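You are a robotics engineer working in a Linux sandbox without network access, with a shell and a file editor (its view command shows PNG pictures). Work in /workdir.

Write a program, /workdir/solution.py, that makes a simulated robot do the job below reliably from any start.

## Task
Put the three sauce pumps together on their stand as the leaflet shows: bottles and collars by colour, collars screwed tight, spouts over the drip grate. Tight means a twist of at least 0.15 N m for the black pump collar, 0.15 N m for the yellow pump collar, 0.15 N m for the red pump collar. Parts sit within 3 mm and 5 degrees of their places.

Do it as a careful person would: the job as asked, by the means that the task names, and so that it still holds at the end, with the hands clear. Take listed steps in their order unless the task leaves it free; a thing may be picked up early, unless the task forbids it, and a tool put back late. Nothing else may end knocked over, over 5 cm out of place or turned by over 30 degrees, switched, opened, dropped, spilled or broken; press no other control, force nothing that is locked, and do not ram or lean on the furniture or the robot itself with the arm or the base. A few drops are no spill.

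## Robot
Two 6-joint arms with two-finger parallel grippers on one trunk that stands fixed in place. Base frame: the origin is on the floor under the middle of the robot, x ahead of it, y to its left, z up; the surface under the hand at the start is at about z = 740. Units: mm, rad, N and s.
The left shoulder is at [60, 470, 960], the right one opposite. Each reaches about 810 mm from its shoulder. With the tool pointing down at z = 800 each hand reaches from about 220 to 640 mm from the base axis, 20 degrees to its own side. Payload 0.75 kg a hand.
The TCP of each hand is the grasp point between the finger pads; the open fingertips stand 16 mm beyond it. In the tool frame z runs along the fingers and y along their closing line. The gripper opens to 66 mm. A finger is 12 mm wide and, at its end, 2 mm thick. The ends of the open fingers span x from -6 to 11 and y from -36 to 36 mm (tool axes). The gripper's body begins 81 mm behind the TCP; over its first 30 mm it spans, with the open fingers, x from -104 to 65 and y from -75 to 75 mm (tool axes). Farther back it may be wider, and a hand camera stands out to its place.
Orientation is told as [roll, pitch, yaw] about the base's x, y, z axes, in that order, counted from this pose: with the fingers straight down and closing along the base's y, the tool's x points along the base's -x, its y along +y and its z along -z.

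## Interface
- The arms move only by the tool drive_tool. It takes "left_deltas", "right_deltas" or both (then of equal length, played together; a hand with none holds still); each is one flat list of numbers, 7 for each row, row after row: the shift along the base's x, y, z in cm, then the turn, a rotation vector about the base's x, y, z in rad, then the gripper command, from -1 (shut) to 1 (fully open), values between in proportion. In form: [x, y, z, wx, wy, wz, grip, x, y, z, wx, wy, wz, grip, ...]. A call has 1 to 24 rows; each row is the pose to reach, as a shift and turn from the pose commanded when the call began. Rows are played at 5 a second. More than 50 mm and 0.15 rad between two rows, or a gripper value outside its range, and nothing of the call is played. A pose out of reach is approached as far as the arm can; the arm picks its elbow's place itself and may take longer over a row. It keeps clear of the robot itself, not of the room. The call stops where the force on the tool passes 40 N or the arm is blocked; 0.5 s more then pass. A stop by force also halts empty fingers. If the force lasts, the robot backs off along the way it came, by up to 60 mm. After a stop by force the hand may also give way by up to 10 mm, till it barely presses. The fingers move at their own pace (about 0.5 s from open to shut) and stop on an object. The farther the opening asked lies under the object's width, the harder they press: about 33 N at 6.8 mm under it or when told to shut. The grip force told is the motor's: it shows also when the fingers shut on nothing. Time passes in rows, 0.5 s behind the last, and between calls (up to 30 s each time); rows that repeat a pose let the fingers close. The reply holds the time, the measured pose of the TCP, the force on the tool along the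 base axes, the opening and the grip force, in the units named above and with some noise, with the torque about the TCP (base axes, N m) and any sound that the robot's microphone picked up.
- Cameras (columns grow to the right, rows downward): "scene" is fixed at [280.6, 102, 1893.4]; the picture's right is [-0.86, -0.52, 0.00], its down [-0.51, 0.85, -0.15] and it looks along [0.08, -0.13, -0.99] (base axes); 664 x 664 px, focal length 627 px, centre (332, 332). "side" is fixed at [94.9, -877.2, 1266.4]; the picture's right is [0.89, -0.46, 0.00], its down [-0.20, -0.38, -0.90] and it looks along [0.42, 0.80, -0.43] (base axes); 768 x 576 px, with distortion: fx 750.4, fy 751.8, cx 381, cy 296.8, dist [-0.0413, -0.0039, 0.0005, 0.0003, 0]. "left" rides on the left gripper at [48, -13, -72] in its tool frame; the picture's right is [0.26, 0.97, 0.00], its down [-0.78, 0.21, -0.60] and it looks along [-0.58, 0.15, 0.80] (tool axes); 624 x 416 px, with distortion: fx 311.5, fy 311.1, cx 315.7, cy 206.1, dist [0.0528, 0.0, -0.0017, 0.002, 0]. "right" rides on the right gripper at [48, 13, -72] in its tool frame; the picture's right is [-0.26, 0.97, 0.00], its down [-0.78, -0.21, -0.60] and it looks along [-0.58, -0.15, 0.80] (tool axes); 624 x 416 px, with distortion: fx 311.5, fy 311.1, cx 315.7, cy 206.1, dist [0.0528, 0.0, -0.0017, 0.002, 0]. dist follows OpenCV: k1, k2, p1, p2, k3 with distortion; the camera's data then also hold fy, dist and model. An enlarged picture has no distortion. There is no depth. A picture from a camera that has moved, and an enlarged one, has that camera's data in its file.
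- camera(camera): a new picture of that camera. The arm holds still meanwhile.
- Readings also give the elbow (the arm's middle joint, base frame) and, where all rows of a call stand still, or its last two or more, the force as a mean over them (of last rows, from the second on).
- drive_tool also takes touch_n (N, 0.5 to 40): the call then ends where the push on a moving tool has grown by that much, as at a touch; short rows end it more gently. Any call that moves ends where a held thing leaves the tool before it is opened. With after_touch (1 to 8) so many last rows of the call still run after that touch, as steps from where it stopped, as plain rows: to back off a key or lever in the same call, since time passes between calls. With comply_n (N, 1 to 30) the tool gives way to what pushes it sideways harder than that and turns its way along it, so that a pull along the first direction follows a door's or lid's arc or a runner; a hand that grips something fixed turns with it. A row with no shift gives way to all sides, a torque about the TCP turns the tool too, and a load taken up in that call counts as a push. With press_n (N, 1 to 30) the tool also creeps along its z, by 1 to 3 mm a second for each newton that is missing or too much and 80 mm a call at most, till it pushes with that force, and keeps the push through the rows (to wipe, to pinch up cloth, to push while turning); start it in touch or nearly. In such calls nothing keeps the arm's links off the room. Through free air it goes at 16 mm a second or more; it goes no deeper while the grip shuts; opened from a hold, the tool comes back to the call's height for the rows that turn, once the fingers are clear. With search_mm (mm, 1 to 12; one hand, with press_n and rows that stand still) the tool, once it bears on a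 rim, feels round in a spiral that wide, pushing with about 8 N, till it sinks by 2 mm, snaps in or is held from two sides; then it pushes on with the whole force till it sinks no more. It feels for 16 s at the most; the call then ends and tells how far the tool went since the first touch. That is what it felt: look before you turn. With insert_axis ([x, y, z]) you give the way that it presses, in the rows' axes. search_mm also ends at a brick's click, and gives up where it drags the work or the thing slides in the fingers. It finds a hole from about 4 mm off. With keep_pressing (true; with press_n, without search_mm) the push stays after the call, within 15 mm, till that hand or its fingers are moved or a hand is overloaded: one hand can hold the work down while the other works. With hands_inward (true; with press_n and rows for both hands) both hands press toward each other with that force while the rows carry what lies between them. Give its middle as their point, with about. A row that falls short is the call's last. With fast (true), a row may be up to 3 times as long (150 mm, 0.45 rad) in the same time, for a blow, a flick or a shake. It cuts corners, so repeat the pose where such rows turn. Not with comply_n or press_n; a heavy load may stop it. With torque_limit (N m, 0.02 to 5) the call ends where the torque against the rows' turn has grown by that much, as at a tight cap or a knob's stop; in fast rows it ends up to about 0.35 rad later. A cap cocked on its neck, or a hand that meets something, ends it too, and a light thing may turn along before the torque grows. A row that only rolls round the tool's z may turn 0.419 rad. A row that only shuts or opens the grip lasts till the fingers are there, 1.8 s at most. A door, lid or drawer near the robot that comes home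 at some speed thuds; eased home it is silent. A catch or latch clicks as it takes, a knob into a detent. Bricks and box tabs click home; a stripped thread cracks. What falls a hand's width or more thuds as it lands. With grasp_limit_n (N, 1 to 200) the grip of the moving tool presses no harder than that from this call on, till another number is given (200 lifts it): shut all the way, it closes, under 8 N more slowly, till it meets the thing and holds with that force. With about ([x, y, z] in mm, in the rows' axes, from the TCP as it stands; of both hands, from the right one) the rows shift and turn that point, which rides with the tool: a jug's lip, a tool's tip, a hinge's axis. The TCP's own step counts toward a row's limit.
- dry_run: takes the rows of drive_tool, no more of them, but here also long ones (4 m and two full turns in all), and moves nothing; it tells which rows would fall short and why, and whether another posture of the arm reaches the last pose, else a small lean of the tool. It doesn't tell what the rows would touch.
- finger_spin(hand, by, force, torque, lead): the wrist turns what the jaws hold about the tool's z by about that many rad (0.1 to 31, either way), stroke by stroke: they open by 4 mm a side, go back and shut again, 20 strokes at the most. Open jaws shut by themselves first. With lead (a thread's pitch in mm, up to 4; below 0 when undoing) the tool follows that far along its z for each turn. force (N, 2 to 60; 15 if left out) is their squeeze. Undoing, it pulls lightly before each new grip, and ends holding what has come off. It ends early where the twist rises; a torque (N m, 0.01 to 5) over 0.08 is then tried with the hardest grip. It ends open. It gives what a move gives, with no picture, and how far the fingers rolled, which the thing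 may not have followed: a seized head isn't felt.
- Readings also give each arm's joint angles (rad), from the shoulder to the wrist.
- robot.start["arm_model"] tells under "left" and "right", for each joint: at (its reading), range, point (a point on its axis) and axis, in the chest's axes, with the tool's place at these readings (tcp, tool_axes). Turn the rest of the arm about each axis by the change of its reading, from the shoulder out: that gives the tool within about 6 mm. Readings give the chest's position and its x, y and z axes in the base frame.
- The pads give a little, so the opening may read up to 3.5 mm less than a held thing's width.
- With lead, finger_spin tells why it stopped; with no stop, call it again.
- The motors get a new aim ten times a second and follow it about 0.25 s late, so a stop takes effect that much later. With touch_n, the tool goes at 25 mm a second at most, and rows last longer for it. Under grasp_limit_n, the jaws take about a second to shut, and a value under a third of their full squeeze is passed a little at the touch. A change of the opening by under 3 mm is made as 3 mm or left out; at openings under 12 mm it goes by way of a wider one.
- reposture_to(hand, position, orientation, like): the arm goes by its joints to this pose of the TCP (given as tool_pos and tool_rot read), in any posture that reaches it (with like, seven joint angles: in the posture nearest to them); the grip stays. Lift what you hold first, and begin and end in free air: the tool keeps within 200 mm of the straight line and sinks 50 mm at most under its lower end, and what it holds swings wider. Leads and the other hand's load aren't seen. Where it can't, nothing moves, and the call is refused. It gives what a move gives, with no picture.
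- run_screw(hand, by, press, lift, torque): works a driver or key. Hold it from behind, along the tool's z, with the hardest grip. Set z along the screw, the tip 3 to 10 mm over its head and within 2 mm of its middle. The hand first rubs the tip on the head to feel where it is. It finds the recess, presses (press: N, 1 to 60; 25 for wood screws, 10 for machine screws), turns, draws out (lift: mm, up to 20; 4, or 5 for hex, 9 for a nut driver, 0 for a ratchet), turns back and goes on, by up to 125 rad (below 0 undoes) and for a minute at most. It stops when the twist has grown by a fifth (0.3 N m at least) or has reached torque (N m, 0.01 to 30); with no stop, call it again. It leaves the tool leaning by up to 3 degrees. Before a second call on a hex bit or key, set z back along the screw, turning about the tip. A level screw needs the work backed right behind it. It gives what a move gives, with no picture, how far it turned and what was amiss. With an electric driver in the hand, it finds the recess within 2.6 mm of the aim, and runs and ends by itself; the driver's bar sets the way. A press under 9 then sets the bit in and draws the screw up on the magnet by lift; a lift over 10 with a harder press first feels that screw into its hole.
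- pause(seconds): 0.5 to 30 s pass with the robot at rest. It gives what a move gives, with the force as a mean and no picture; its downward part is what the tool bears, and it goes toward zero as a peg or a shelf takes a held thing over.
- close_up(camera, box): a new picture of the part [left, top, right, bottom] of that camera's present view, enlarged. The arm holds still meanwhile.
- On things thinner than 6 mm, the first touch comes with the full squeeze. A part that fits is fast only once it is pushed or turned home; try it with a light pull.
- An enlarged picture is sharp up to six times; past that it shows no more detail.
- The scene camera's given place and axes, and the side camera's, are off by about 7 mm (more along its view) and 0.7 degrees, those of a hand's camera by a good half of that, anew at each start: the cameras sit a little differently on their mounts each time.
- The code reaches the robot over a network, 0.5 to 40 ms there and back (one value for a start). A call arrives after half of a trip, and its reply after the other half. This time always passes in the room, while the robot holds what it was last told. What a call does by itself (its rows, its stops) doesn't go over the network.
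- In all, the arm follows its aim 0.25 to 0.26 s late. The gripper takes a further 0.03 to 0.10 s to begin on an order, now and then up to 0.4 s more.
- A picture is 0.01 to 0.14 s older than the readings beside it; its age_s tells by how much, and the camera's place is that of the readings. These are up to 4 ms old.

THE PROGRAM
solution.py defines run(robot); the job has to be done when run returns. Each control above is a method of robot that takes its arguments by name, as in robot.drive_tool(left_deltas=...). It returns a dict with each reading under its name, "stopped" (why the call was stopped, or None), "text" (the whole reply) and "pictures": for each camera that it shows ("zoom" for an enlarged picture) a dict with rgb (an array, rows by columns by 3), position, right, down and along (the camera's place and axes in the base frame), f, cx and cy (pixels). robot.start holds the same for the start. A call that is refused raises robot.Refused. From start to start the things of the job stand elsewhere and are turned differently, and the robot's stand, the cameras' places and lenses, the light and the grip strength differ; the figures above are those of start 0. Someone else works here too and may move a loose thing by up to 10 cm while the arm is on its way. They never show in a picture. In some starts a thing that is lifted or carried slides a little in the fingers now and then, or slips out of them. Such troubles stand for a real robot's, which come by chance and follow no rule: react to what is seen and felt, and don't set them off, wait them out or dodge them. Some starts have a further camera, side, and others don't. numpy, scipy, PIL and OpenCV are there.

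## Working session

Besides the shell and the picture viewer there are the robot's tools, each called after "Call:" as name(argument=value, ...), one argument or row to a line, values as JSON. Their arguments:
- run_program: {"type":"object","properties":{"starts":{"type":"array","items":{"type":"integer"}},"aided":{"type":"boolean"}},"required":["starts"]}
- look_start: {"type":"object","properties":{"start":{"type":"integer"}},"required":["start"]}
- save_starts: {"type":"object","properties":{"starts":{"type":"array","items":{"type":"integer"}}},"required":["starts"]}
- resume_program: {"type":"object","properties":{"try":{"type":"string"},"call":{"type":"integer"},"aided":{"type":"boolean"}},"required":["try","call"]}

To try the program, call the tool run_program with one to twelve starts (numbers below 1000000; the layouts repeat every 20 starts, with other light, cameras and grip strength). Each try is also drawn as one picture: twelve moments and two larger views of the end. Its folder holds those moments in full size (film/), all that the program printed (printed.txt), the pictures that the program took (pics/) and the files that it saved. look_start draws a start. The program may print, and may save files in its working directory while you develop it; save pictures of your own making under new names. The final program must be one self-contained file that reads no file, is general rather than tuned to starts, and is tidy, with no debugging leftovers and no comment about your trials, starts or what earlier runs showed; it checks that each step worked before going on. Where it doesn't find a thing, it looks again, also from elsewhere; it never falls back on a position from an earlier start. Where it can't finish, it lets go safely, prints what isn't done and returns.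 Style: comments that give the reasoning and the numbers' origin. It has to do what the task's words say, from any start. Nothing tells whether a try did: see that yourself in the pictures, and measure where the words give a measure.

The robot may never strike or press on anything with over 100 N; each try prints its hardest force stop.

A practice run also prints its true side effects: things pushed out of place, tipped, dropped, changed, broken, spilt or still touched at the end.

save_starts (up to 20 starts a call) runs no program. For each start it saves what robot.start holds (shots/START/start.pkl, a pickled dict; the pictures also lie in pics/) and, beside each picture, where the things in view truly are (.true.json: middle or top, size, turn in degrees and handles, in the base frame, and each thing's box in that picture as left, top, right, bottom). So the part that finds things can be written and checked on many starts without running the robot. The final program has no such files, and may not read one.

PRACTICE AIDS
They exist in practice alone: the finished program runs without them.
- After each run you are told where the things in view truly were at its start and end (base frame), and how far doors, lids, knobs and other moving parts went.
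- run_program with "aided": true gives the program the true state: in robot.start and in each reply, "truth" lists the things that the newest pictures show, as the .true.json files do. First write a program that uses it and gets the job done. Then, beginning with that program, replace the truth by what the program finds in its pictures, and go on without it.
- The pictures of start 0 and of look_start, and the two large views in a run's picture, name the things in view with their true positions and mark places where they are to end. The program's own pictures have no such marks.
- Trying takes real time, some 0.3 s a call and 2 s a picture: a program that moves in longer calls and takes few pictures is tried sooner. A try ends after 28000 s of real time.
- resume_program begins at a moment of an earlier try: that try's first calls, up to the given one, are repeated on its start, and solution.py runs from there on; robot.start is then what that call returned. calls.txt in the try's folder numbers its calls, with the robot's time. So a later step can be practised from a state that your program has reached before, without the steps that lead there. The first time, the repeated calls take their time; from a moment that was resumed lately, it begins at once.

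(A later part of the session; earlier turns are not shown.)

```bash
cd /workdir; cat src/b_things.py src/f_world.py
```

```text
# ---------------------------------------------------------------------------
# The things of the job, with the sizes measured in enlarged pictures of them.
# Each has its origin under its middle, and z up as it stands when fitted.
# ---------------------------------------------------------------------------

ROUND = [rz(a) @ Y for a in np.arange(36) * np.pi / 18]  # closing lines across something round


class Kind:
    """symmetry is how often the shape repeats in a turn about z (0: it is round).
    A rest is a direction of the thing that may point up as it lies about; odd rests are rarer.
    The first rests, flat in number, are those on the bare table.
    A grip is a point, the closing lines through it, the width there, how far the fingertips
    go beyond the point, and a cost. Odd grips only serve to lay a thing down better.
    seat is the height of the fitted thing over the table, mouth how far above that it meets
    the opening that it goes into, and entry how deep it must be in before it is let go.
    The landmark is the part of the shape whose edges are trusted in a close look, the token a
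    part that the thing it goes into cannot be mistaken for, and the body what fingers meet."""

    def __init__(self, name, shape, symmetry, rests, odd_rests=(), grips=(), odd_grips=(), flat=1, seat=0.0, mouth=0.0, entry=0.0,
                 landmark=None, token=None, body=None):
        self.name, self.shape, self.symmetry, self.rests, self.odd_rests = name, shape, symmetry, rests, odd_rests
        self.landmark, self.token, self.body = landmark or shape, token or shape, body or shape
        self.grips, self.odd_grips = grips, odd_grips
        self.flat, self.seat, self.mouth, self.entry = flat, seat, mouth, entry

    @functools.cache
    def grasps(self, odd=False):
        """The tool's poses in the thing's frame, pointed in steps of 10 degrees about each closing
        line, and for each of them the width and the cost. Those are left out in which the
        hand would meet another part of the thing first."""
        poses, numbers, own = [], [], [(self.body, np.eye(4))]
        for point, lines, width, depth, cost in [*self.grips, *self.odd_grips * odd]:
            for a in np.arange(36) * np.pi / 18:
                for y in lines:
                    R = frame(y, Z if abs(y[2]) < 0.9 else Y)[:, [1, 2, 0]] @ ry(a)
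                    T = pose(point + R @ (Z * depth - TIP), R)
                    if self.symmetry or y is lines[0]:
                        free = clearance(gripper(T, width + 1), own, 0, -np.inf) >= 0
                    if free:
                        poses.append(T)
                        numbers.append((width, cost))
        return np.array(poses), *np.transpose(numbers)

    def turns(self, free=False):
        """The turns about z that leave it as it is; if free, any."""
        count = 18 if free or not self.symmetry else self.symmetry
        turns = np.array([pose(R=rz(2 * np.pi * k / count)) for k in range(count)])
        if self.shape.ribbed:  # a spring may also go in end for end
            return np.vstack([turns, turns @ pose(2 * self.shape.middle, rx(np.pi))])
        return turns


def leaning(*degrees):
    return [ry(rad(d)) @ Z for d in degrees]


POCKETS = {"black": (-85, 28.5), "yellow": (0, 28.5), "red": (85, 28.5)}  # as on the leaflet and the labels
PLATE, BLOCK_TOP, GUTTER_Y, NECK_TOP = 6.0, 34.0, -43.5, 108.0
PITCH, THREAD = 3.0, 6.0  # a collar laid on its neck goes down 6 mm in two turns

# The plate and the gutter's frame are bright metal, whose highlights shift their edges.
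_block = slab(PLATE, BLOCK_TOP, (128, 37), 5, (0, 28.5))
_pockets = [ring(BLOCK_TOP, 4.7, (28, 28), at) for at in POCKETS.values()]
_frame = [block((-114.5, 114.5), (GUTTER_Y + 19 * s, GUTTER_Y + 21.5 * s), (PLATE, 10)) for s in (1, -1)]
_frame += [block((112 * s, 114.5 * s), (GUTTER_Y - 19, GUTTER_Y + 19), (PLATE, 10)) for s in (1, -1)]
_walls = [block((-128, 128), ys, (PLATE, BLOCK_TOP)) for ys in ((-8.5, 0.5), (56.5, 65.5))]
_walls += [block(xs, (0, 57), (PLATE, BLOCK_TOP)) for xs in ((-128, -113), (-57, -28), (28, 57), (113, 128))]
_plate = block((-130, 130), (-67, 67), (0, PLATE))
STAND = Kind("stand", Shape([_plate, _block, *_frame], _pockets), 1, [Z],
             grips=[((x, y, z), [X, -X], 29, 4, (z - 24) / 10 + abs(y - 28.5) / 50)
                    for x in (-42.5, 42.5) for y in (17, 28.5, 40) for z in (24, 28)],
             landmark=Shape([_block], _pockets), body=Shape([_plate, *_walls, *_frame]))

GUTTER = Kind("gutter", Shape([np.vstack([ring(0, 2, (110.1, 17.1)), slab(1, 16, (111, 18), 3), ring(17, 2, (110.1, 17.1))])],
                              [ring(17, 1.5, (108.4, 15.4))], blur=0.4), 2, [Z], [Y],
              [((0, 0, 13), [Y, -Y], 36, 3.5, 0)],
              [((x, 0, z), lines, width, 2.5, 0.5 + abs(x) / 50) for x in (-35, 0, 35)
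               for z, lines, width in ((13, [Y, -Y], 36), (4, [Y, -Y], 36), (8.5, [Z, -Z], 17))], seat=PLATE, mouth=4, entry=3.5)

_knob, _holes = slab(3, 21, (12, 4), 1.2), [ring(3, 6, at=(28 * k, 0)) for k in (-3, -2, -1, 1, 2, 3)]
GRATE = Kind("grate", Shape([slab(0, 3, (107, 14), 3), _knob], _holes), 2, [Z], [(0, 0.87, -0.5), (0, 0.42, 0.9)],
             [((0, 0, 13), [Y, -Y], 10, 5, 0)], [((0, 0, 14), [X, -X], 24, 3, 0.5)],
             seat=PLATE + 12, mouth=5, entry=3, token=Shape([_knob], _holes))

BOTTLE = Kind("bottle", Shape(
    [np.vstack([ring(0, 6.5, (25, 25)), slab(2.5, 81.5, (27.5, 27.5), 8), ring(84.5, 8, (22, 22))]),
     lathe((82, 14.5), (102, 14.5))], [ring(102, 10.75)]), 4, [Z, X],
    [rz(a) @ up for up in leaning(10) for a in np.arange(8) * np.pi / 4] + leaning(84, 96),
    [((0, 0, 68), [X, Y, -X, -Y], 55, 6, 0), ((0, 0, 94), ROUND, 29, 5, 0.6)],
    [((0, 0, z), [X, Y, -X, -Y], 55, 4, 0.5) for z in (30, 50, 74)], flat=2, seat=PLATE, mouth=28, entry=12)

_flange, _bore = lathe((90, 13.5), (93, 13.5)), [ring(93, 6.65)]
FLANGE = Shape([_flange], _bore)
BARREL = Kind("barrel", Shape([lathe((0, 4), (50, 4)), lathe((50, 4), (56, 10), (90, 10)), _flange], _bore),
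              0, leaning(86, 0, 55, 120), leaning(25, 40, 70, 103, 135, 150, 180),
              [((0, 0, z), ROUND, 20, 4.5, (76 - z) / 30) for z in (66, 71, 76)] + [((0, 0, 91.5), ROUND, 27, 7, 0.5)],
              [((0, 0, z), ROUND[::2], 8, 2, 0.5 + (42 - z) / 40) for z in (15, 30, 42)] + [((0, 0, 68), ROUND, 20, 1.5, 0.5)],
              seat=NECK_TOP - 90, mouth=90, entry=55)

SPRING = Kind("spring", Shape([lathe((0, 4.5), (0.5, 5.5), (1.5, 6), (20.5, 6), (21.5, 5.5), (22, 4.5))], ribbed=True), 0, [Z, X],
              leaning(45), [((0, 0, z), ROUND, 12, depth, cost) for z in (5.5, 16.5) for depth, cost in ((3.5, 0), (1, 0.4))],
              [((0, 0, 11), [Z, -Z], 22, 2, 0.5)], flat=2, seat=NECK_TOP + 3 - 33, mouth=33, entry=5,
              landmark=Shape([lathe((0, 5.4), (0.6, 6), (21.4, 6), (22, 5.4))], [ring(0, 4.7), ring(22, 4.7)], blur=0.3))

COLLAR = Kind("collar", Shape([lathe((0, 18.6), (17, 18.6)), lathe((17, 9.7), (24, 9.7))],
                              [ring(24, 6.5), ring(0, 15)]), 0, [Z], [X, -Z, *leaning(15)],
              [((0, 0, 10), ROUND, 37.2, 5, 0)], [((0, 0, 21), ROUND, 19.4, 2, 0.5)], seat=NECK_TOP + 3 - 14, mouth=14, entry=3)

# The spout points along -y, as it does on the stand.
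_stem, _cap = lathe((0, 4.8), (1.2, 6), (45.3, 6)), lathe((45.3, 11.8), (46.5, 13), (58.8, 13), (60, 11.8))
_spout = [rod((0, -10, 52.3), (0, -62, 52.3), 3.4), rod((0, -62, 52.3), (0, -69.4, 43.4), 3.4)]
CAP, SPOUT = Shape([_cap], blur=0.25), Shape(_spout, blur=0.25)
HEAD = Kind("head", Shape([_stem, _cap, *_spout], blur=0.25), 1, [(1, 0.15, 0.15), (-1, 0.15, 0.15), Z],
            [d for d in itertools.product((-1, 0, 1), repeat=3) if any(d)],
            [((0, 0, 53), [rz(rad(a)) @ x for a in (0, -15, 15, -30, 30) for x in (X, -X)], 26, 5, 0)]
            + [((0, 0, z), ROUND, 12, 3.5, 0.3 + (34 - z) / 30) for z in (22, 26, 30, 34)]
            + [((0, y, 52.3), [rx(np.pi / 2) @ line for line in ROUND], 6.8, 3, 0.9) for y in (-28, -42)],
            flat=2, seat=SPRING.seat + 22, mouth=21, entry=6)

BOARD = Kind("board", Shape([slab(0, 8, (160, 135), 14.5)]), 2, [Z])

_rails = ((90, 15, 38, 4.3), (20, 15, 30, 6.4), (-109, 12.5, 12, 6.4))  # x, half width, top, holes' radius
RACK = Kind("rack", Shape(
    [slab(0, 8, (160, 135), 14.5)] + [block((x - w, x + w), (-119, 119), (8, top)) for x, w, top, _ in _rails],
    [ring(top, r, at=(x, y)) for x, _, top, r in _rails for y in (-85, 0, 85)]), 1, [Z])

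# An A3 sheet that leans back at 60 degrees on a prop; the origin is the middle of its foot.
LEAFLET = Kind("leaflet", Shape([np.vstack([block((0, 220), (-220, 220), [0]), block([149], (-220, 220), [257])])]), 1, [Z])


# ---------------------------------------------------------------------------
# What lies where, as the scene camera shows it
# ---------------------------------------------------------------------------

# Rectangles of the table (lowest and highest x, y). A thing is first sought on the side on which
# it is laid out, or near where it was last seen, and then everywhere.
EVERYWHERE = np.array([[220.0, -600.0], [860.0, 640.0]])
MIDDLE, LEFT, RIGHT = np.array([[[340, -140], [640, 200]], [[270, 60], [830, 580]], [[240, -520], [800, 40]]], float)
BARE = np.array([[250.0, -500.0], [750.0, 540.0]])  # where things may be set down: the table reaches 40 mm farther
FLOOR = Shape([block((-200, 1), (-900, 900), (-1, 0))])  # what shows beyond the table's front edge


class Thing:
    def __init__(self, kind, tint, zone):
        self.kind, self.shape, self.zone = kind, kind.shape, zone
        self.colour = tint if kind in (BOTTLE, COLLAR) else None  # the pump that it is made for
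        self.tint = "dull" if (kind, tint) == (COLLAR, "black") else tint
        self.name = f"{tint} {kind.name}" if self.colour else kind.name
        self.T = None       # its pose; None while it is not found
        self.lost = False   # its pose is in doubt, and kept only to steer clear of
        self.guesses = []   # other poses that the picture would allow
        self.score = 0.0    # how well the scene camera's picture fits; 0 if the pose is not from there
        self.pump = None    # the colour of the pump that it is part of
        self.fitted = False
        self.done = False   # a fitted collar is yet to be screwed down, and a head to be turned
        self.turned = 0.0   # by how much it has been screwed

    @property
    def middle(self):
        return apply(self.T, self.shape.middle)

    def lose(self):
        """It is to be sought anew, first within the 10 cm or so that it may have been moved."""
        self.zone = np.clip(self.middle[:2] + [[-130], [130]], *EVERYWHERE)
        self.lost, self.fitted, self.done = True, False, False

    def loose_at(self, T):
        self.T, self.guesses, self.score, self.fitted, self.done = T, [T], 0.0, False, False


def levelled(kind, T):
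    """A lying round thing's turn about its own axis is chosen so that its x is level."""
    level = np.cross(Z, T[:3, 2])
    return T if kind.symmetry or norm(level) < 0.3 else pose(T[:3, 3], frame(T[:3, 2], level))


class World:
    def __init__(self, scene, leaflet):
        self.scene = scene
        self.leaflet, self.stand = Thing(LEAFLET, "any", None), Thing(STAND, "any", MIDDLE)
        self.rack, self.board = Thing(RACK, "wood", RIGHT), Thing(BOARD, "wood", LEFT)
        self.leaflet.T = leaflet
        self.parts = [Thing(GUTTER, "black", LEFT), Thing(GRATE, "grey", LEFT),
                      *[Thing(kind, colour, LEFT) for kind in (BOTTLE, COLLAR) for colour in POCKETS],
                      *[Thing(kind, tint, RIGHT) for kind, tint in ((BARREL, "grey"), (HEAD, "any"), (SPRING, "any")) for _ in POCKETS]]
        self.things = [self.leaflet, self.stand, self.rack, self.board, *self.parts]
        self.view = None   # the table as the last survey showed it,
        self.stood = None  # and the stand's pose then
        self.front = None  # a pose on the table's front edge, with x onto the table
        self.doubted = []  # kinds and places at which a close look has not found them

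    def shapes(self, *but):
        return [(thing.shape, thing.T) for thing in self.things if thing.T is not None and thing not in but]

    def fitted(self, kind, pump=None):
        return next((part for part in self.parts if part.fitted and part.kind is kind and part.pump == pump), None)

    def seat(self, kind, pump):
        return self.stand.T @ pose([*POCKETS.get(pump, (0, GUTTER_Y)), kind.seat])

    def doubts(self, kind, point):
        return sum(each is kind and norm((place - point)[:2]) < 12 for each, place in self.doubted)

    def in_sight(self, point):
        return self.scene.whole.inside(self.scene.whole.pixels(point), 45)

    def in_rack(self, T):
        """Whether a thing stands in one of the rack's holes, which go down to its board."""
        if self.rack.T is None or abs(T[2, 2]) < 0.98:
            return False
        holes = apply(self.rack.T, [(x, y, 0) for x, *_ in _rails for y in (-85, 0, 85)])
        return norm((holes - T[:3, 3])[:, :2], axis=1).min() < 9

    def rested(self, thing, T, eye):
        """One picture does not tell the height: T slid along the line of sight to the lowest
        place where the thing is clear of the table and of what is fixed on it."""
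        ray = apply(T, thing.shape.middle) - eye
        ray = ray / ray[2]
        T = shifted(T, ray * (TABLE - lowest(thing.shape, T)))
        if thing not in self.parts:
            return T
        if thing.kind in (BARREL, HEAD, SPRING) and self.in_rack(T):
            return shifted(T, ray * 8)
        fixed = self.shapes(self.leaflet, *[part for part in self.parts if not part.fitted])
        for lift in range(0, 170, 2):
            there = shifted(T, ray * lift)
            depth = -clearance([(thing.shape, there)], fixed, 0)
            # What cuts a little into a wall lies beside it, not on top of it.
            if depth < 1.2 or (depth < 4 and any(clearance([(thing.shape, shifted(there, 3 * way))], fixed, 0) > -1.2
                                                 for way in (X, Y, -X, -Y))):
                return there
        return T

    def judged(self, view, thing, T):
        """How well a pose explains the picture's edges and colours; 0.35 and more is good."""
        part = view.around(apply(T, thing.shape.middle), thing.shape.radius + 8)
        off_colour = 1 - part.tinted(thing.tint, part.pixels(apply(T, thing.shape.core))).mean()
        return part.evidence(thing.shape, T, self.shapes(thing)) - 0.4 * off_colour

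    def refined(self, view, thing, T):
        tilt = 0.001 if thing not in self.parts else 0.02 if thing.shape.radius > 100 else 0.18
        spread = freedom([2.5, 2.5, 0.01], [tilt, tilt, min(4 / thing.shape.radius, 0.6)])
        return self.rested(thing, fit(thing.shape, self.rested(thing, T, view.eye), [view], spread, self.shapes(thing)), view.eye)

    def find_front(self, view):
        """The table's front edge: the straight line before the boards with the clearest step in colour."""
        boards = np.array([thing.T[:3, 3] for thing in (self.board, self.rack)])
        turn = heading(boards[0] - boards[1]) - np.pi / 2
        lines = [pose(boards.mean(0) - rz(turn + a) @ X * out, rz(turn + a)) for a in np.arange(-0.15, 0.15, 0.005) for out in range(170, 260, 2)]
        sides = block((-2.5, 2.5), np.arange(-440, 440, 20), [0]).reshape(2, -1, 3)
        u, v = np.clip(view.pixels([apply(T, sides) for T in lines]), 0, view.size - 1).astype(int).T
        colours = np.log(view.rgb[v, u] + 25.0)
        self.front = lines[norm(colours[:, 0] - colours[:, 1], axis=-1).mean(0).argmax()]

    def account(self, views):
        """Tell the views which edges belong to what has been found, or to the floor."""
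        for view in views:
            view.known = self.shapes(self.leaflet, *self.parts)
            view.covered = self.shapes(self.stand, self.rack, self.board) + [(FLOOR, self.front)] * (self.front is not None) + view.blockers

    def spots(self, view, thing, zone, rests):
        """The likeliest places in a rectangle, best first."""
        counts = np.ceil((zone[1] - zone[0]) / (300 if thing.shape.radius > 60 else 200)).astype(int)
        cell, found = (zone[1] - zone[0]) / counts, []
        for index in np.ndindex(*counts):
            found += spot(view, thing.kind, thing.tint, rests, zone[0] + cell * np.add(index, 0.5), cell.max() / 2, 6)
        return [T for _, T in sorted(found, key=lambda f: -f[0])]

    def fresh(self, view, thing, poses):
        """Those of the poses that are not on a thing found, a place doubted twice, or one just given."""
        places = []
        for T in poses:
            middle, core = apply(T, thing.shape.middle), apply(T, thing.shape.core)
            if self.doubts(thing.kind, middle) < 2 and all(norm((middle - place)[:2]) > 12 for place in places):
                beneath = view.on_plane(view.pixels(core), Z * (TABLE - 20))
                if hidden(beneath, view.eye, view.covered).mean() < 0.3:
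                    places.append(middle)
                    yield T

    def find(self, views, things, zone, rests, enough):
        """Give these like things the best places in the zone, one after the other."""
        fine, rough = views[0], views[int(things[0].shape.radius > 60)]
        self.account(views)
        spots = self.spots(rough, things[0], zone, rests)
        for thing in things:
            kind = thing.kind
            guesses = [self.refined(fine, thing, T) for T in itertools.islice(self.fresh(fine, thing, spots), 3)]
            scores = [self.judged(fine, thing, T) for T in guesses]
            if max(scores, default=0) < 0.6 * enough:
                return
            guesses, scores = [guesses[np.argmax(scores)]], [max(scores)]
            if thing in self.parts:
                # The place is sure sooner than the way it lies, so the other ways are tried there.
                ways = spot(rough, kind, thing.tint, [*kind.rests, *kind.odd_rests * int(scores[0] < 0.55)],
                            apply(guesses[0], kind.shape.middle)[:2], min(0.6 * kind.shape.radius + 4, 36), 1)
                guesses += [self.refined(fine, thing, T) for _, T in sorted(ways, key=lambda f: -f[0])[:5]]
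                scores += [self.judged(fine, thing, T) for T in guesses[1:]]
            if max(scores) < enough:
                return
            thing.score, thing.guesses = max(scores), [guesses[k] for k in np.argsort(scores)[::-1] if scores[k] > 0.6 * max(scores)]
            thing.T = levelled(kind, thing.guesses[0])
            if self.front is None and self.board.T is not None and self.rack.T is not None:
                self.find_front(views[1])
            self.account(views)

    def seek(self, views, things):
        for everywhere, odd, enough in ((False, False, 0.3), (False, True, 0.25), (True, False, 0.3), (True, True, 0.2)):
            for _, group in itertools.groupby(things, lambda thing: (thing.kind, thing.tint)):
                lost = [thing for thing in group if thing.T is None]
                if lost:
                    zones, kind = np.vstack([thing.zone for thing in lost]), lost[0].kind
                    self.find(views, lost, EVERYWHERE if everywhere else np.array([zones.min(0), zones.max(0)]),
                              [*kind.rests, *kind.odd_rests * odd], enough if kind.odd_rests else 0.2)

    def low_middle(self, thing):
        """A wrong way of lying makes the scene camera put a thing too high; this is halfway down from there."""
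        eye = self.scene.whole.eye
        return thing.middle - (eye - thing.middle) / (eye - thing.middle)[2] * (lowest(thing.shape, thing.T) - TABLE) / 2

    def identify(self, thing, pictures, others):
        """How well, and in which pose, a loose thing fits close pictures from different sides. Besides
        the scene camera's guesses, all its ways of lying are tried in each picture. Lying flat on
        its support is the favoured explanation; any other must explain a seventh more."""
        kind, shape, fits = thing.kind, thing.shape, []
        starts = [(T, self.scene.whole.eye) for T in thing.guesses]
        for picture in pictures:
            place = picture.on_plane(picture.pixels(self.low_middle(thing)), Z * (TABLE + shape.half.min() + 5))[:2]
            view = from_above([picture], place - shape.radius - 80, place + shape.radius + 80, 2.0 if shape.radius < 60 else 1.0)
            ways = sorted(spot(view, kind, "any", [*kind.rests, *kind.odd_rests], place, 20 + min(shape.radius / 2, 20), 1), key=lambda way: -way[0])
            starts += [(self.rested(thing, T, picture.eye), picture.eye) for _, T in ways[:5]]
        for guess, eye in starts:
            # A guess is least sure along the line of sight that it comes from.
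            loose = looseness(kind, guess, 0, 4 if shape.radius > 100 else 6, 0.3)
            loose[:3, :3] = frame(apply(guess, shape.middle) - eye, X) * [3.5, 3.5, 6]
            flat = freedom([3.5, 3.5, 1.5], [0.003, 0.003, min(5 / shape.radius, 0.3)])
            for spread, favour in [(loose, 0.87), (flat, 1.0)][:1 + (np.abs(guess[2, :3]).max() > 0.999)]:
                score, T = matched(kind, guess, pictures, spread, others)
                fits.append((favour * score, T, spread, favour))
        # The best few are fitted once more, with the edges that show in their new poses.
        for _, guess, spread, favour in sorted(fits, key=lambda f: -f[0])[:4]:
            score, T = matched(kind, guess, pictures, spread * 0.6, others)
            fits.append((favour * score, T, spread, favour))
        note("  identify", np.sort([f[0] for f in fits])[::-1][:8])
        return max(fits, key=lambda f: f[0])[:2]

    def tie(self, thing, T):
        """The shift that puts a pose, as a hand's camera found it, where the scene camera last showed
        the thing, and at rest; and how well it fits there."""
        spread = freedom([3, 3, 0.01], 0.001)
        there = self.rested(thing, fit(thing.shape, T, [self.view], spread, self.shapes(thing)), self.view.eye)
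        return apply(there, thing.shape.middle) - apply(T, thing.shape.middle), self.judged(self.view, thing, there)

    def survey(self, pictures, but=()):
        """Check that each thing is where it was, and seek those that are not."""
        views = [from_above(pictures, EVERYWHERE[0] - 30, EVERYWHERE[1] + 30, scale) for scale in (2.0, 1.0)]
        self.view = views[0]
        loose = [thing for thing in (self.rack, self.board, *self.parts) if not thing.fitted and thing not in but]
        for thing in loose:
            if thing.T is not None and thing.score and self.judged(views[0], thing, thing.guesses[0]) < 0.7 * thing.score:
                thing.lose()
        for thing in self.things:
            thing.T, thing.lost = None if thing.lost else thing.T, False
        self.follow_stand(views)
        self.seek(views, loose)

    def follow_stand(self, views):
        """What is fitted goes along with it."""
        stand, riders = self.stand, {part: part.T for part in self.parts if part.fitted}
        T = None if stand.T is None else self.refined(views[0], stand, stand.T)
        if T is None or self.judged(views[0], stand, T) < 0.25:
            for thing in (stand, *riders):
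                thing.T = None
            self.seek(views, [stand])
            T = stand.T
        # Seen between the bottles, its place is less sure than it was; 2 mm count as no change.
        stand.T = self.stood if T is None or (riders and norm(gap(self.stood, T) * [1, 1, 1, 0, 0, 130]) < 2) else T
        for part, before in riders.items():
            part.T = stand.T @ inverse(self.stood) @ before
        self.stood = stand.T
        if T is None:
            raise Trouble("the stand is not in sight")
```

```bash
cd /workdir; cat src/h_handling.py
```

```text
# ---------------------------------------------------------------------------
# Finding, taking and setting down loose things
# ---------------------------------------------------------------------------

def note(*words):
    pass


def show(name, pictures, shapes):
    pass


def checkpoint(job, name, **extra):
    pass


SPIN_REACH = 580.0  # from the shoulder's axis; the kinematics give 595 mm for a hand straight over a neck


def untwisted(kind, T, like):
    """A round thing's pose, with the turn about its axis taken from another."""
    return T if kind.symmetry else pose(T[:3, 3], frame(T[:3, 2], like[:3, 0]))


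class Handler:
    def __init__(self, robot):
        self.robot = robot
        self.arms = {hand: Arm(robot, hand) for hand in SIDE}
        self.scene = SceneCamera(robot)
        self.world = self.planner = None

    def prepare(self):
        follow_together({arm: [parked(hand)] for hand, arm in self.arms.items()})
        calibration = Calibration(self.scene, self.arms)
        calibration.run()
        self.world = World(self.scene, calibration.leaflet())
        self.planner = Planner(self.world, self.arms)
        follow_together({arm: [parked(hand)] for hand, arm in self.arms.items()})

    def take_stock(self):
        """Find everything. The leaflet leaves the hands' heights open by a few mm; the stand's block settles them."""
        self.survey()
        for arm in self.arms.values():
            self.look_at(self.world.stand, [arm])
            arm.base_at_stand = arm.base

    def survey(self):
        self.planner.park(*self.arms.values())
        self.world.survey(self.scene.tiles(*EVERYWHERE), [arm.load for arm in self.arms.values()])
        note("survey", " ".join(f"{t.name}:{'-' if t.T is None else round(float(t.score), 2)}" for t in self.world.things[1:] if not t.fitted))

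    def look_around(self, thing):
        """Seek a thing that the scene camera does not show with the hands' cameras, field by field."""
        world, kind = self.world, thing.kind
        fields = [np.array([x, y, TABLE]) for x in (320, 520, 720) for y in range(-500, 600, 200)]
        for field in sorted(fields, key=lambda field: norm(field[:2] - thing.zone.mean(0))):
            arm = self.arms["left" if field[1] > 0 else "right"]
            q, _ = self.planner.viewpoint(arm, field + block((-70, 70), (-70, 70), [10]), 280, 0.3)
            if q is not None:
                self.planner.travel(arm, q)
                views = [from_above([picture], field[:2] - 230, field[:2] + 230, scale) for picture in [arm.picture(field, 140)] for scale in (2.0, 1.0)]
                world.find(views, [thing], field[:2] + [[-110], [110]], [*kind.rests, *kind.odd_rests], 0.33)
                note("look around", field, thing.T is not None and (thing.middle, thing.score))
                if thing.T is not None:
                    thing.score = 0.0
                    return
        world.doubted.clear()
        raise Trouble(f"no {thing.name} is in sight")

    def miss(self, thing):
        self.world.doubted.append((thing.kind, thing.middle))
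        thing.lose()
        raise Trouble(f"the {thing.name} is not where it was seen")

    def look_at(self, thing, arms):
        """Find how a loose thing lies by close pictures from two sides, or three if these leave doubt
        (for the stand, which lies flat, one does), all taken by the hand that has the best first view."""
        world, planner, shape = self.world, self.planner, thing.kind.landmark
        middle, pictures, score = world.low_middle(thing), [], 0.0
        marks = apply(thing.T, shape.core[:12]) + middle - thing.middle
        for slant in 0.55, 0.7, 0.2:
            sights = [unit(middle - picture.eye) for picture in pictures]
            q, _, arm = min([(*planner.viewpoint(arm, marks, 130 + shape.radius, slant, unlike=sights, but=thing), arm) for arm in arms],
                            key=lambda view: view[1])
            if q is None:
                raise Trouble(f"no hand can get a close look at the {thing.name}")
            planner.travel(arm, q)
            pictures.append(arm.picture(middle, shape.radius + 25))
            arms, others = [arm], world.shapes(thing) + planner.other(arm).body()
            if thing is world.stand:
                score, T = matched(STAND, thing.T, pictures, freedom([4, 4, 3], [0.003, 0.003, 0.03]), others)
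            elif len(pictures) > 1:
                score, T = world.identify(thing, pictures, others)
            if score > 0.33:
                break
        note("look", thing.name, arm.hand, len(pictures), round(score, 2), apply(T, shape.middle), T[:3, 2], gap(thing.T, T) * [1, 1, 1, 57, 57, 57])
        show("look", pictures, [(shape, T)])
        if score < 0.2:
            self.miss(thing)
        # The hand's frame is tied to the scene camera's here, so that what lies around is where the hand
        # expects it. Of a difference in height, more than half comes from the depth in the close views.
        off, thing.score = world.tie(thing, T) if thing.score else (np.zeros(3), 0.0)
        own = off * [1, 1, 1 if thing is world.stand else 0.4]
        note("  tie", off, round(thing.score, 2), arm.base - SHOULDER[arm.hand])
        if thing.score > 0.25 and norm(off) < 6.5 and norm(arm.base + own - SHOULDER[arm.hand]) < 10:
            arm.base, T = arm.base + own, shifted(T, off)
            for picture in pictures:
                picture.move(pose(own))
        else:
            thing.score = 0.0
        if thing is not world.stand:
            thing.T, thing.guesses = levelled(thing.kind, T), [T]
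        return pictures

    def recheck(self, arm, thing, earlier):
        """A last look, from where the hand goes in: there it errs as it will at the grasp. The
        earlier pictures, if they are this hand's, add the depth."""
        kind, earlier = thing.kind, [picture for picture in earlier if picture.hand == arm.hand]
        picture = arm.picture(thing.middle, kind.shape.radius + 18)
        others = self.world.shapes(thing) + self.planner.other(arm).body()
        spread = looseness(kind, thing.T, [2, 2, 1.5] if earlier else [4, 4, 2], 1.0)
        score, T = matched(kind, thing.T, [picture], spread, others)
        note("recheck", thing.name, round(score, 2), gap(thing.T, T) * [1, 1, 1, 57, 57, 57])
        show("recheck", [picture], [(kind.landmark, T)])
        if score < 0.18:
            self.miss(thing)
        T = polish(kind.landmark, T, [picture, *earlier], spread, others, doubt=1.0)
        note("  both", gap(thing.T, T) * [1, 1, 1, 57, 57, 57])
        thing.T = untwisted(kind, T, thing.T)

    def take(self, plan, pictures):
        arm, thing = plan.arm, plan.thing
        tool = thing.T @ plan.entry
        note("take", thing.name, arm.hand, "cost", round(plan.cost, 2), "tool", tool[:3, 3], tool[:3, 2], "grasp", plan.grasp[:3, 3], plan.opening, round(norm(gap(plan.entry, plan.grasp)[3:]), 2))
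        arm.opening = plan.opening
        self.planner.travel(arm, posture(arm.base, backed(tool, APPROACH)))
        self.recheck(arm, thing, pictures)
        tool = thing.T @ plan.entry
        arm.straight(backed(tool, 14), pace=0.4)
        left = arm.close_in(tool, TIP, tool[:3, 2], stride=3)
        note("  miss", round(left, 1), gap(arm.tool, tool))
        if left > 4:
            self.draw_back(arm)
            thing.lose()
            raise Trouble(f"the fingers are held back {left:.0f} mm before the {thing.name}")
        if left > 0.7:  # fingertips that bear on something would drag as they close
            arm.nudge(np.r_[-(arm.pressing @ tool[:3, 2] + 1) * tool[:3, 2], 0, 0, 0])
        arm.grip(0)
        note("  width", arm.width, "of", plan.width)
        thing.score = 0.0
        # The pads give by 1 to 3.5 mm.
        if not plan.width - 3.6 < arm.width < plan.width + 2.5:
            thing.lose()
            raise Trouble(f"the fingers shut to {arm.width} mm on the {thing.name}, not to {plan.width}")
        # Closing has drawn the thing into the middle between the fingers.
        off = inverse(tool) @ arm.tool
        arm.load, arm.grasp, arm.held = thing, plan.grasp @ shifted(off, -Y * off[1, 3]), arm.width

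    def lift(self, arm):
        """Straight up, till what the hand holds is clear of what it lay in."""
        around = self.world.shapes(arm.load)
        height = next((h for h in APPROACH + 10 * np.arange(10)
                       if clearance([(arm.load.shape, shifted(arm.carried, Z * h))], around, 6) >= 6), APPROACH)
        if path := arm.line(shifted(arm.tool, Z * height)):
            arm.follow(path, pace=0.4)
        else:
            arm.rise(height)

    def let_go(self, arm, sweep=False):
        """Open where the arm rests, so that it does not spring on, and draw back. In a sweep the
        thing, loose between the fingers, is pushed to both sides, and drops off a rim that it rests on."""
        thing, lead = arm.load, arm.lead
        if norm(lead[:2]) > 5 or lead[2] < -5:
            arm.nudge(np.r_[-lead[:2], max(-lead[2] - 2, 0), 0, 0, 0], rows=2)
        thing.loose_at(arm.carried)
        arm.load = None
        arm.grip(min(arm.width + (6 if sweep else 10), OPEN), grasp_limit_n=200)
        if sweep:
            across = unit(arm.tool[:3, 1] * [1, 1, 0])
            arm.nudge(np.zeros(6), then=[across * s for s in (3, 6, 6, 3, 0, -3, -6, -6, -3, 0, 1)])
        self.draw_back(arm)

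    def draw_back(self, arm):
        if path := arm.line(backed(arm.tool, APPROACH)) or arm.line(backed(arm.tool, 20)):
            arm.follow(path, pace=0.4)

    def set_down(self, arm, target):
        """It may roll or tip over once it is let go, so it is found anew."""
        part = arm.load
        self.planner.travel(arm, posture(arm.base, shifted(target, Z * APPROACH) @ arm.grasp))
        arm.straight(shifted(target, Z * 10) @ arm.grasp, pace=0.4)
        arm.close_in(shifted(target, Z * -4) @ arm.grasp, stride=3, touch=6)
        self.let_go(arm)
        part.lose()
        self.survey()

    def put_aside(self, arm):
        """Set the load down on the table: flat if the hand can, else as it is held."""
        part = arm.load
        part.T = arm.carried
        for rests in part.kind.rests[:part.kind.flat], [part.T[2, :3]]:
            stops, costs = self.planner.stops(part, rests)
            target = self.planner.best_target(arm, stops, APPROACH, costs)
            if target is not None:
                return self.set_down(arm, target)
        raise Trouble(f"the {part.name} cannot be set down as it is held")

    def regrasp(self, part, targets, lift, keep_out=(), pictures=None):
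        pictures = pictures or self.look_at(part, self.arms.values())
        plan = self.planner.plan_by_table(part, targets, lift, keep_out)
        if plan is None:
            raise Trouble(f"no hand can take the {part.name} as it lies")
        self.take(plan, pictures)
        self.lift(plan.arm)
        self.set_down(plan.arm, plan.target)

    # -- the stand -----------------------------------------------------------

    def reach_to_necks(self, T):
        necks = apply(T, [(*at, 0) for at in POCKETS.values()])
        return np.min([norm((necks - arm.base)[:, :2], axis=1) for arm in self.arms.values()], 0).max()

    def corridor(self, T):
        start = self.world.stand.T
        return [(STAND.shape, nudged(start, gap(start, T) * share)) for share in np.linspace(0.2, 1, 5)]

    def stand_place(self):
        """Where to draw the stand, and the parts that lie in its way. Each neck must come under a
        hand that points straight down, for only so can a collar be spun. The nearer, the less
        turned and the easier to reach, the better."""
        world, places, options = self.world, [], []
        grasps, widths, _ = GRATE.grasps()
        for dx, dy, turn in itertools.product(np.arange(0, -250, -10), np.arange(-150, 151, 10), np.arange(-0.3, 0.31, 0.1)):
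            T = nudged(world.stand.T, [dx, dy, 0, 0, 0, turn])
            reach, overhang = self.reach_to_necks(T), -apply(inverse(world.front) @ T, STAND.shape.corners)[:, 0].min()
            if reach < SPIN_REACH - 8 and overhang < 40:
                # The gutter and the grate lie on the left, and are best put in by that hand.
                direct = np.isfinite(self.planner.effort(self.arms["left"], T @ pose([0, GUTTER_Y, GRATE.seat]) @ grasps, widths, [])).any()
                places.append((np.hypot(dx, dy) / 100 + 3 * abs(turn) + max(reach - 555, 0) / 25 + max(overhang, 0) / 10 + 1.5 * (not direct), T))
        for cost, T in sorted(places, key=lambda place: place[0]):
            if len(options) < 60 and clearance([(STAND.shape, shifted(T, Z))], world.shapes(world.stand, *world.parts), 8, 0) >= 8:
                blockers = [part for part in world.parts if part.T is not None and not part.fitted
                            and clearance([(part.shape, part.T)], self.corridor(T), 12, 0) < 12]
                options.append((cost + 1.5 * len(blockers), T, blockers))
        if not options:
            raise Trouble("there is no room for the stand within the hands' reach")
        return min(options, key=lambda option: option[0])[1:]

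    def place_stand(self):
        for _ in range(5):
            if self.reach_to_necks(self.world.stand.T) < SPIN_REACH:
                return
            T, blockers = self.stand_place()
            note("stand to", T[:3, 3], gap(self.world.stand.T, T), self.reach_to_necks(T), [b.name for b in blockers])
            for part in blockers:
                if part.T is not None:
                    self.regrasp(part, None, 0, self.corridor(T))
            self.draw_stand(T)
        raise Trouble("the stand does not come near enough")

    def draw_stand(self, T):
        """The stand is too heavy to lift, but slides when it is drawn by a wall between its pockets.
        A hand that has to lie flat to reach it may bring it only part of the way."""
        stand, shares = self.world.stand, np.array([1, 0.75, 0.5, 0.3])
        legs = np.array([nudged(stand.T, gap(stand.T, T) * share) for share in shares])
        plan = self.planner.plan(stand, legs, extra=2 * (shares < 1) + 2 * (1 - shares))
        if plan is None:
            raise Trouble("no hand can draw the stand nearer")
        arm = plan.arm
        self.take(plan, self.look_at(stand, [arm]))
        goal = pose([*plan.target[:2, 3], arm.carried[2, 3]], plan.target[:3, :3]) @ arm.grasp
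        arm.straight(goal, pace=0.3)
        for _ in range(3):  # the soft arm stays behind its command by what it takes to draw the stand
            if norm(gap(arm.tool, goal)[:2]) > 4:
                arm.nudge(gap(arm.tool, goal) * [1, 1, 0, 0, 0, 0.5], rows=3)
        note("  drawn", gap(arm.tool, goal))
        self.let_go(arm)
        stand.lose()
        self.survey()
        note("stand at", stand.T[:3, 3], heading(stand.T[:3, 0]), self.reach_to_necks(stand.T))
```

```bash
cd /workdir; cat src/i_fitting.py
```

```text
# ---------------------------------------------------------------------------
# Fitting the parts. The clearances are about half a millimetre, so the held
# part and its opening are seen together by both hands' cameras, from two sides.
# ---------------------------------------------------------------------------

def seated(kind, T, seat):
    """Whether a pose is the seat, as far as pictures tell. Whatever rests on a rim instead stands
    higher by its mouth, 4 mm or more. A collar need only lie on its neck, to be screwed down."""
    foot = kind.shape.corners[kind.shape.corners[:, 2] < 3]
    rise = (apply(T, foot) - apply(seat, foot))[:, 2].max()
    aside = norm((apply(T, Z * kind.mouth) - apply(seat, Z * kind.mouth))[:2])
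    note("  seated", round(rise, 1), round(aside, 1))
    return aside < 4.5 and -5 < rise < {GUTTER: 3, GRATE: 3, BARREL: 5, COLLAR: THREAD + 11, HEAD: 7}.get(kind, 4)


class Fitter(Handler):
    def hosts(self, kind, pump):
        """What a part goes into; the first is the easier to see."""
        world = self.world
        below = {GUTTER: [], GRATE: [GUTTER], BOTTLE: [], BARREL: [BOTTLE], SPRING: [BOTTLE, BARREL],
                 COLLAR: [BOTTLE], HEAD: [BOTTLE, COLLAR]}[kind]
        return [world.stand] * (BOTTLE not in below) + [world.fitted(k, pump) for k in below]

    def targets(self, kind, pump):
        """The highest poses in which the part may be let go."""
        poses = shifted(self.world.seat(kind, pump) @ kind.turns(free=kind is HEAD), Z * (kind.mouth - kind.entry))
        if kind is HEAD:
            heads = [(part.shape, part.T) for part in self.world.parts if part.fitted and part.kind is HEAD]
            poses = poses[[clearance([(kind.shape, shifted(T, Z * -10))], heads, 8) >= 8 for T in poses]]
        return poses

    def in_the_way(self, looker, *but):
        """All that may hide something from this hand's camera, except its own fingers."""
        loads = [arm.load for arm in self.arms.values()]
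        held = [(arm.load.shape, arm.carried) for arm in self.arms.values() if arm.load and arm.load not in but]
        return self.world.shapes(*loads, *but) + held + self.planner.other(looker).body()[:4]

    def registered(self, looker, hosts, mouth, point, half):
        """A picture, moved along with the arm that took it so that the hosts are where it shows
        them; None if it does not show them. The cameras point up to a degree off; that turn is
        kept for the next picture from nearly the same posture."""
        picture = looker.picture(point, half)
        q, R = looker.aim
        moved = min(np.abs(looker.q - q).max() / 0.3, 1) ** 0.5
        picture.move(turn_about(mouth, R if moved < 1 else np.eye(3)))
        for host in hosts:
            shape, others, first = host.kind.landmark, self.in_the_way(looker, host), host is hosts[0]
            if first:
                T = fit(shape, host.T, [picture], freedom(0.5 + 2.5 * moved, 0.002 + 0.01 * moved), others)
            else:
                T = polish(shape, host.T, [picture], freedom([0.5, 0.5, 0.2], 0.0005), others, (1.0, 0.7, 0.5, 0.4))
            score, M = picture.agreement(shape, T, others), host.T @ inverse(T)
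            note("  register", looker.hand, host.name, round(score, 2), apply(M, mouth) - mouth, rotvec(M[:3, :3]) * 57)
            if first and score < 0.25:
                show("unregistered", [picture], [(shape, T)])
                return None
            if score >= 0.25:
                picture.move(M)
                looker.base = looker.base + apply(M, mouth) - mouth
        looker.base_at_stand = looker.base
        looker.aim = looker.q, picture.T[:3, :3] @ (looker.tool @ looker.mount)[:3, :3].T
        return picture

    def pictures_of(self, part, lookers, hosts, mouth, point, half):
        """Registered pictures by these arms, each given with the posture to look from (None: as it stands)."""
        pictures = {}
        for looker, q in sorted(lookers, key=lambda view: view[1] is not None and norm(view[0].q - view[1])):
            with contextlib.suppress(NoWay):
                if q is not None and np.abs(looker.q - q).max() > 0.1:
                    self.planner.travel(looker, q)
                if picture := self.registered(looker, hosts, mouth, point, half):
                    pictures[picture] = looker
        if not pictures:
            raise Trouble(f"the {hosts[0].name} is not where it was")
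        for picture, looker in pictures.items():
            # The gutter's shape is solid, and would hide the grate that lies in it.
            picture.blockers += self.in_the_way(looker, part, *hosts[1:] * (part.kind is GRATE))
        return list(pictures)

    def locate(self, part, pictures, *tries):
        """The part's pose, and how well it fits the picture that shows it best. A try is a guess, and the
        shift and swing (mm) that it is sought within; they are made in turn, till one fits well."""
        kind, fits = part.kind, []
        for guess, shift, swing in tries:
            T = untwisted(kind, fit(kind.landmark, guess, pictures, looseness(kind, guess, shift, swing)), guess)
            scores = np.array([[picture.agreement(shape, T) for picture in pictures] for shape in (kind.landmark, kind.token)])
            fits.append((T, scores.max(1).min()))
            note("  locate", part.name, scores.ravel(), gap(guess, T) * [1, 1, 1, 57, 57, 57])
            if fits[-1][1] > 0.38:
                break
        show("locate", pictures, [(kind.landmark, max(fits, key=lambda f: f[1])[0])])
        return max(fits, key=lambda f: f[1])

    def sight(self, arm, lookers, hosts, seat, slack):
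        """Find how the held part stands to the opening that it goes into. If it is not where
        it should be, it may have slid in the fingers, and is sought farther."""
        part = arm.load
        mouth, middle = seat[:3, 3] + Z * part.kind.mouth, apply(arm.carried, part.shape.middle)
        half = max(norm(middle - mouth) / 2 + part.shape.radius * 0.8 + 10, 45) * (1.5 if part.kind is BOTTLE else 1)
        pictures = self.pictures_of(part, lookers, hosts, mouth, (mouth + middle) / 2, half)
        T, score = self.locate(part, pictures, *[(arm.carried, mm, min(mm, part.shape.radius * tilt))
                                                 for mm, tilt in ((slack, 0.12), (4, 0.15), (7, 0.3))])
        if score < 0.25:
            raise Trouble(f"the {part.name} is not in the fingers as it was")
        arm.grasp = inverse(T) @ arm.tool
        note("sight", part.name, "to seat", gap(T, seat) * [1, 1, 1, 57, 57, 57])

    def lookers_for(self, arm, hosts, mouth, marks, distance):
        """Two views of these points, as near to a right angle as can be. The holding hand's own is
        one, if it shows the hosts; under a hand that lies level it does not."""
        observer = self.planner.other(arm)
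        lookers, eye = [(arm, None)] * bool(self.registered(arm, hosts, mouth, mouth, 70)), (arm.tool @ arm.mount)[:3, 3]
        for _ in range(2 - len(lookers)):
            q, cost = self.planner.viewpoint(observer, marks, distance, 1.1, unit((mouth - eye) * [1, 1, 0]))
            note("observer", cost)
            if q is not None:
                lookers.append((observer, q))
                eye = (forward(observer.base, q) @ observer.mount)[:3, 3]
        return lookers

    def insert(self, arm, pump):
        world, planner, part = self.world, self.planner, arm.load
        kind, hosts = part.kind, self.hosts(part.kind, pump)
        for each in self.arms.values():
            each.base = each.base_at_stand
        targets = self.targets(kind, pump)
        turns = np.array([angle(T[:3, 0], world.stand.T[:3, 0]) for T in targets])
        target = planner.best_target(arm, targets, kind.entry + 20, 0.2 * turns * (kind is HEAD))
        if target is None:
            raise Trouble(f"the {part.name} cannot be put in as it is held")
        if target[2, 2] < 0:  # a spring's ends are alike, so the lower one is called its foot
            flip = pose(2 * part.shape.middle, rx(np.pi))
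            target, arm.grasp = target @ flip, flip @ arm.grasp
        seat = shifted(target, Z * (kind.entry - kind.mouth))
        over = shifted(seat, Z * kind.mouth)
        planner.travel(arm, posture(arm.base, shifted(over, Z * 20) @ arm.grasp))
        foot = part.shape.corners[part.shape.corners[:, 2] < 3][::3]
        marks = np.vstack([apply(shifted(over, Z * up), foot) for up in (2, 10)])
        lookers = self.lookers_for(arm, hosts, over[:3, 3], marks, 170 + part.shape.radius / 2)
        checkpoint(self, "above", arm=arm.hand, pump=pump, seat=seat, lookers=[(a.hand, q) for a, q in lookers], foot=foot)
        self.put_in(arm, lookers, pump, seat, foot)

    def put_in(self, arm, lookers, pump, seat, foot):
        """Look, close in and go down; a part that lands on the rim is lifted, and it starts over."""
        world, planner, part = self.world, self.planner, arm.load
        kind, hosts = part.kind, self.hosts(part.kind, pump)
        over = shifted(seat, Z * kind.mouth)

        def lower(goal, **options):
            return arm.close_in(goal @ arm.grasp, apply(inverse(arm.grasp), foot.mean(0)), **options)

        def sunk():
            self.sight(arm, lookers, hosts, seat, 1.5)
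            note("  depth", round(kind.mouth - (apply(arm.carried, foot) - apply(seat, foot))[:, 2].mean(), 1))
            return kind.mouth - (apply(arm.carried, foot) - apply(seat, foot))[:, 2].mean()

        for attempt in range(8):
            self.sight(arm, lookers, hosts, seat, 3 if attempt == 0 else 2)
            miss = gap(arm.carried, shifted(over, Z * 21))
            if norm(miss[:3]) > 5 or norm(miss[3:]) > 0.08:
                arm.straight(shifted(over, Z * 21) @ arm.grasp, pace=0.4)
            lower(shifted(over, Z * (16 if kind in (GUTTER, GRATE) else 12)), stride=4)
            self.sight(arm, lookers, hosts, seat, 1.2)
            if kind in (GUTTER, GRATE):
                self.hook_in(arm, seat, foot)
                break
            # It is let go as low as the fingers can come.
            height = next((h for h in np.arange((THREAD - 1.5) * (kind is COLLAR), kind.mouth - kind.entry) if planner.hand_fits(
                arm, shifted(seat, Z * h) @ arm.grasp, min(arm.width + 8, OPEN), world.shapes(part))), kind.mouth - kind.entry)
            goal = shifted(seat, Z * height)
            TRACE.clear()
            left = lower(goal, stride=5 if kind is BARREL else 2, touch=kind.mouth - height + 2)
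            note("  down", round(left, 1), [(*(t[:3] + Z * (height - kind.mouth)).round(1).tolist(), round(float(t[-1]))) for t in TRACE])
            # A collar goes over the barrel's flange easily, but mostly lands on the rim of the neck.
            # It is rubbed to and fro till it drops; the bottle's top gives by 3 mm of that.
            for turn in np.arange(6 * (kind is COLLAR)) * np.pi / 2:
                if left > 3:
                    across = rz(turn) @ unit(arm.tool[:3, 1] * [1, 1, 0])
                    arm.nudge(np.zeros(6), then=[across * s for s in (2, 4, 6, 6, 4, 2, 0, -2, -4, -6, -6, -4, -2, 0, 2, 4, 2, 0)])
                    left = lower(goal, stride=1.5, touch=10)
                    note("  rub", round(left, 1), arm.pressing)
            if kind is COLLAR and left <= 3:
                break
            depth = sunk()
            if 3 < depth < kind.entry - 1.7:  # it is past the rim, and only rubs on the walls
                lower(goal, stride=2)
                depth = sunk()
            if depth > kind.entry - 1.7:
                break
            arm.straight(shifted(arm.tool, Z * (22 + max(depth, 0))), pace=0.4)
        else:
            raise Trouble(f"the {part.name} does not go in")
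        checkpoint(self, "in", arm=arm.hand, pump=pump, seat=seat, lookers=[(a.hand, q) for a, q in lookers], foot=foot)
        self.let_go(arm, sweep=kind in (GUTTER, GRATE, COLLAR))
        self.check(part, lookers, pump, seat)

    def hook_in(self, arm, seat, foot):
        """A long part's place is seen well across it but poorly along it. So the end that the
        camera sees goes in first, 4 mm short, and is slid against the end of the opening. A light
        grip lets the part swivel when that end lands, so that it does not bend the wrist aside."""
        kind = arm.load.kind
        ahead = -seat[:3, 0] * np.sign(seat[:3, 0] @ arm.tool[:3, 0])
        across = np.cross(Z, ahead)
        tilted = shifted(turn_about(seat[:3, 3], rotation(across * (kind.mouth + 1.5) / kind.shape.half[0])) @ seat, -4 * ahead)
        arm.close_in(shifted(tilted, Z * (2 * kind.mouth + 3)) @ arm.grasp, stride=1.5)
        note("  hook", gap(arm.carried, tilted) * [1, 1, 1, 57, 57, 57])
        arm.grip(0, grasp_limit_n=5)
        arm.close_in(shifted(tilted, Z * kind.mouth) @ arm.grasp, stride=2, touch=kind.mouth)
        arm.nudge(np.r_[9 * ahead + across * (gap(arm.carried, seat)[:3] @ across), 0, 0, 0], rows=4)
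        note("  slid", gap(arm.carried, seat) * [1, 1, 1, 57, 57, 57], arm.width)

    def check(self, part, lookers, pump, seat):
        """Look whether a part that has been let go is in its seat, or still up where it was."""
        kind, top = part.kind, apply(seat, part.shape.middle) + Z * part.shape.half[2] * 0.6
        pictures = self.pictures_of(part, lookers, self.hosts(kind, pump), top, top, max(part.shape.radius + 10, 45))
        guesses = [shifted(seat, Z * THREAD * (kind is COLLAR))] * (kind is not SPRING) + [part.T]
        T, score = self.locate(part, pictures, *[(guess, [1.5, 1.5, 4], min(3, part.shape.radius * 0.13)) for guess in guesses])
        note("check", part.name, round(score, 2), gap(seat, T) * [1, 1, 1, 57, 57, 57])
        # A spring that is down shows from above only.
        if kind is SPRING and (T[2, 3] < seat[2, 3] + 15 or min(picture.agreement(kind.token, T) for picture in pictures) < 0.25):
            T, score = seat, float(self.spring_shows(pump))
        if score < 0.25:
            part.lose()
            raise Trouble(f"the {part.name} has not stayed where it was put")
        part.loose_at(T)
        if not self.accept(part, pump, seat):
            raise Trouble(f"the {part.name} is not down in its place")

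    def accept(self, part, pump, seat):
        """Book a part as fitted, if it is in its seat."""
        if seated(part.kind, part.T, seat):
            part.fitted, part.pump, part.done = True, pump, part.kind not in (COLLAR, HEAD)
            if part.done:
                part.T = min(seat @ part.kind.turns(), key=lambda T: norm(gap(T, part.T)[3:]))
        return part.fitted

    def spring_shows(self, pump):
        """Whether the scene camera sees coils in a barrel's bore, which is otherwise smooth."""
        self.planner.park(*self.arms.values())
        for other in POCKETS:
            barrel = self.world.fitted(BARREL, other)
            picture = self.scene.picture(apply(barrel.T, Z * 93), 30)
            T = fit(FLANGE, barrel.T, [picture], freedom([3, 3, 0.1], 0.001))
            stripes = picture.at(picture.striped(T[:3, 3]), apply(T, lathe(*[(93, r) for r in np.arange(0.5, 4, 0.5)])))
            note("  coils", other, other == pump or bool(self.world.fitted(SPRING, other)), np.percentile(stripes, [25, 50, 75]))
            show("bore_" + other, [picture], [(FLANGE, T)])
        return True

    def fetch(self, kind, pump):
        """Take the handiest part for this place; one that no hand can bring there as it lies is laid down otherwise."""
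        world, planner = self.world, self.planner
        parts = [part for part in world.parts if part.kind is kind and not part.fitted and part.colour in (None, pump)]
        if all(part.T is None for part in parts):
            self.look_around(parts[0])
        parts, seat = [part for part in parts if part.T is not None], world.seat(kind, pump)
        # One that has stuck on its way in is in the way of any other.
        parts = [part for part in parts if norm((part.T - seat)[:2, 3]) < 20] or parts
        targets, lift = self.targets(kind, pump), kind.entry + 20
        plans = [planner.plan(part, targets, lift) for part in parts]
        note("plans", [p and (p.arm.hand, round(float(p.cost), 2)) for p in plans])
        part, plan = min(zip(parts, plans), key=lambda pair: pair[1].cost if pair[1] else np.inf)
        pictures = self.look_at(part, [plan.arm] if plan else self.arms.values())
        if norm((part.T - seat)[:2, 3]) < 20 and self.accept(part, pump, seat):
            return
        if plan := planner.plan(part, targets, lift):
            self.take(plan, pictures)
            self.lift(plan.arm)
        else:
            self.regrasp(part, targets, lift, pictures=pictures)
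```

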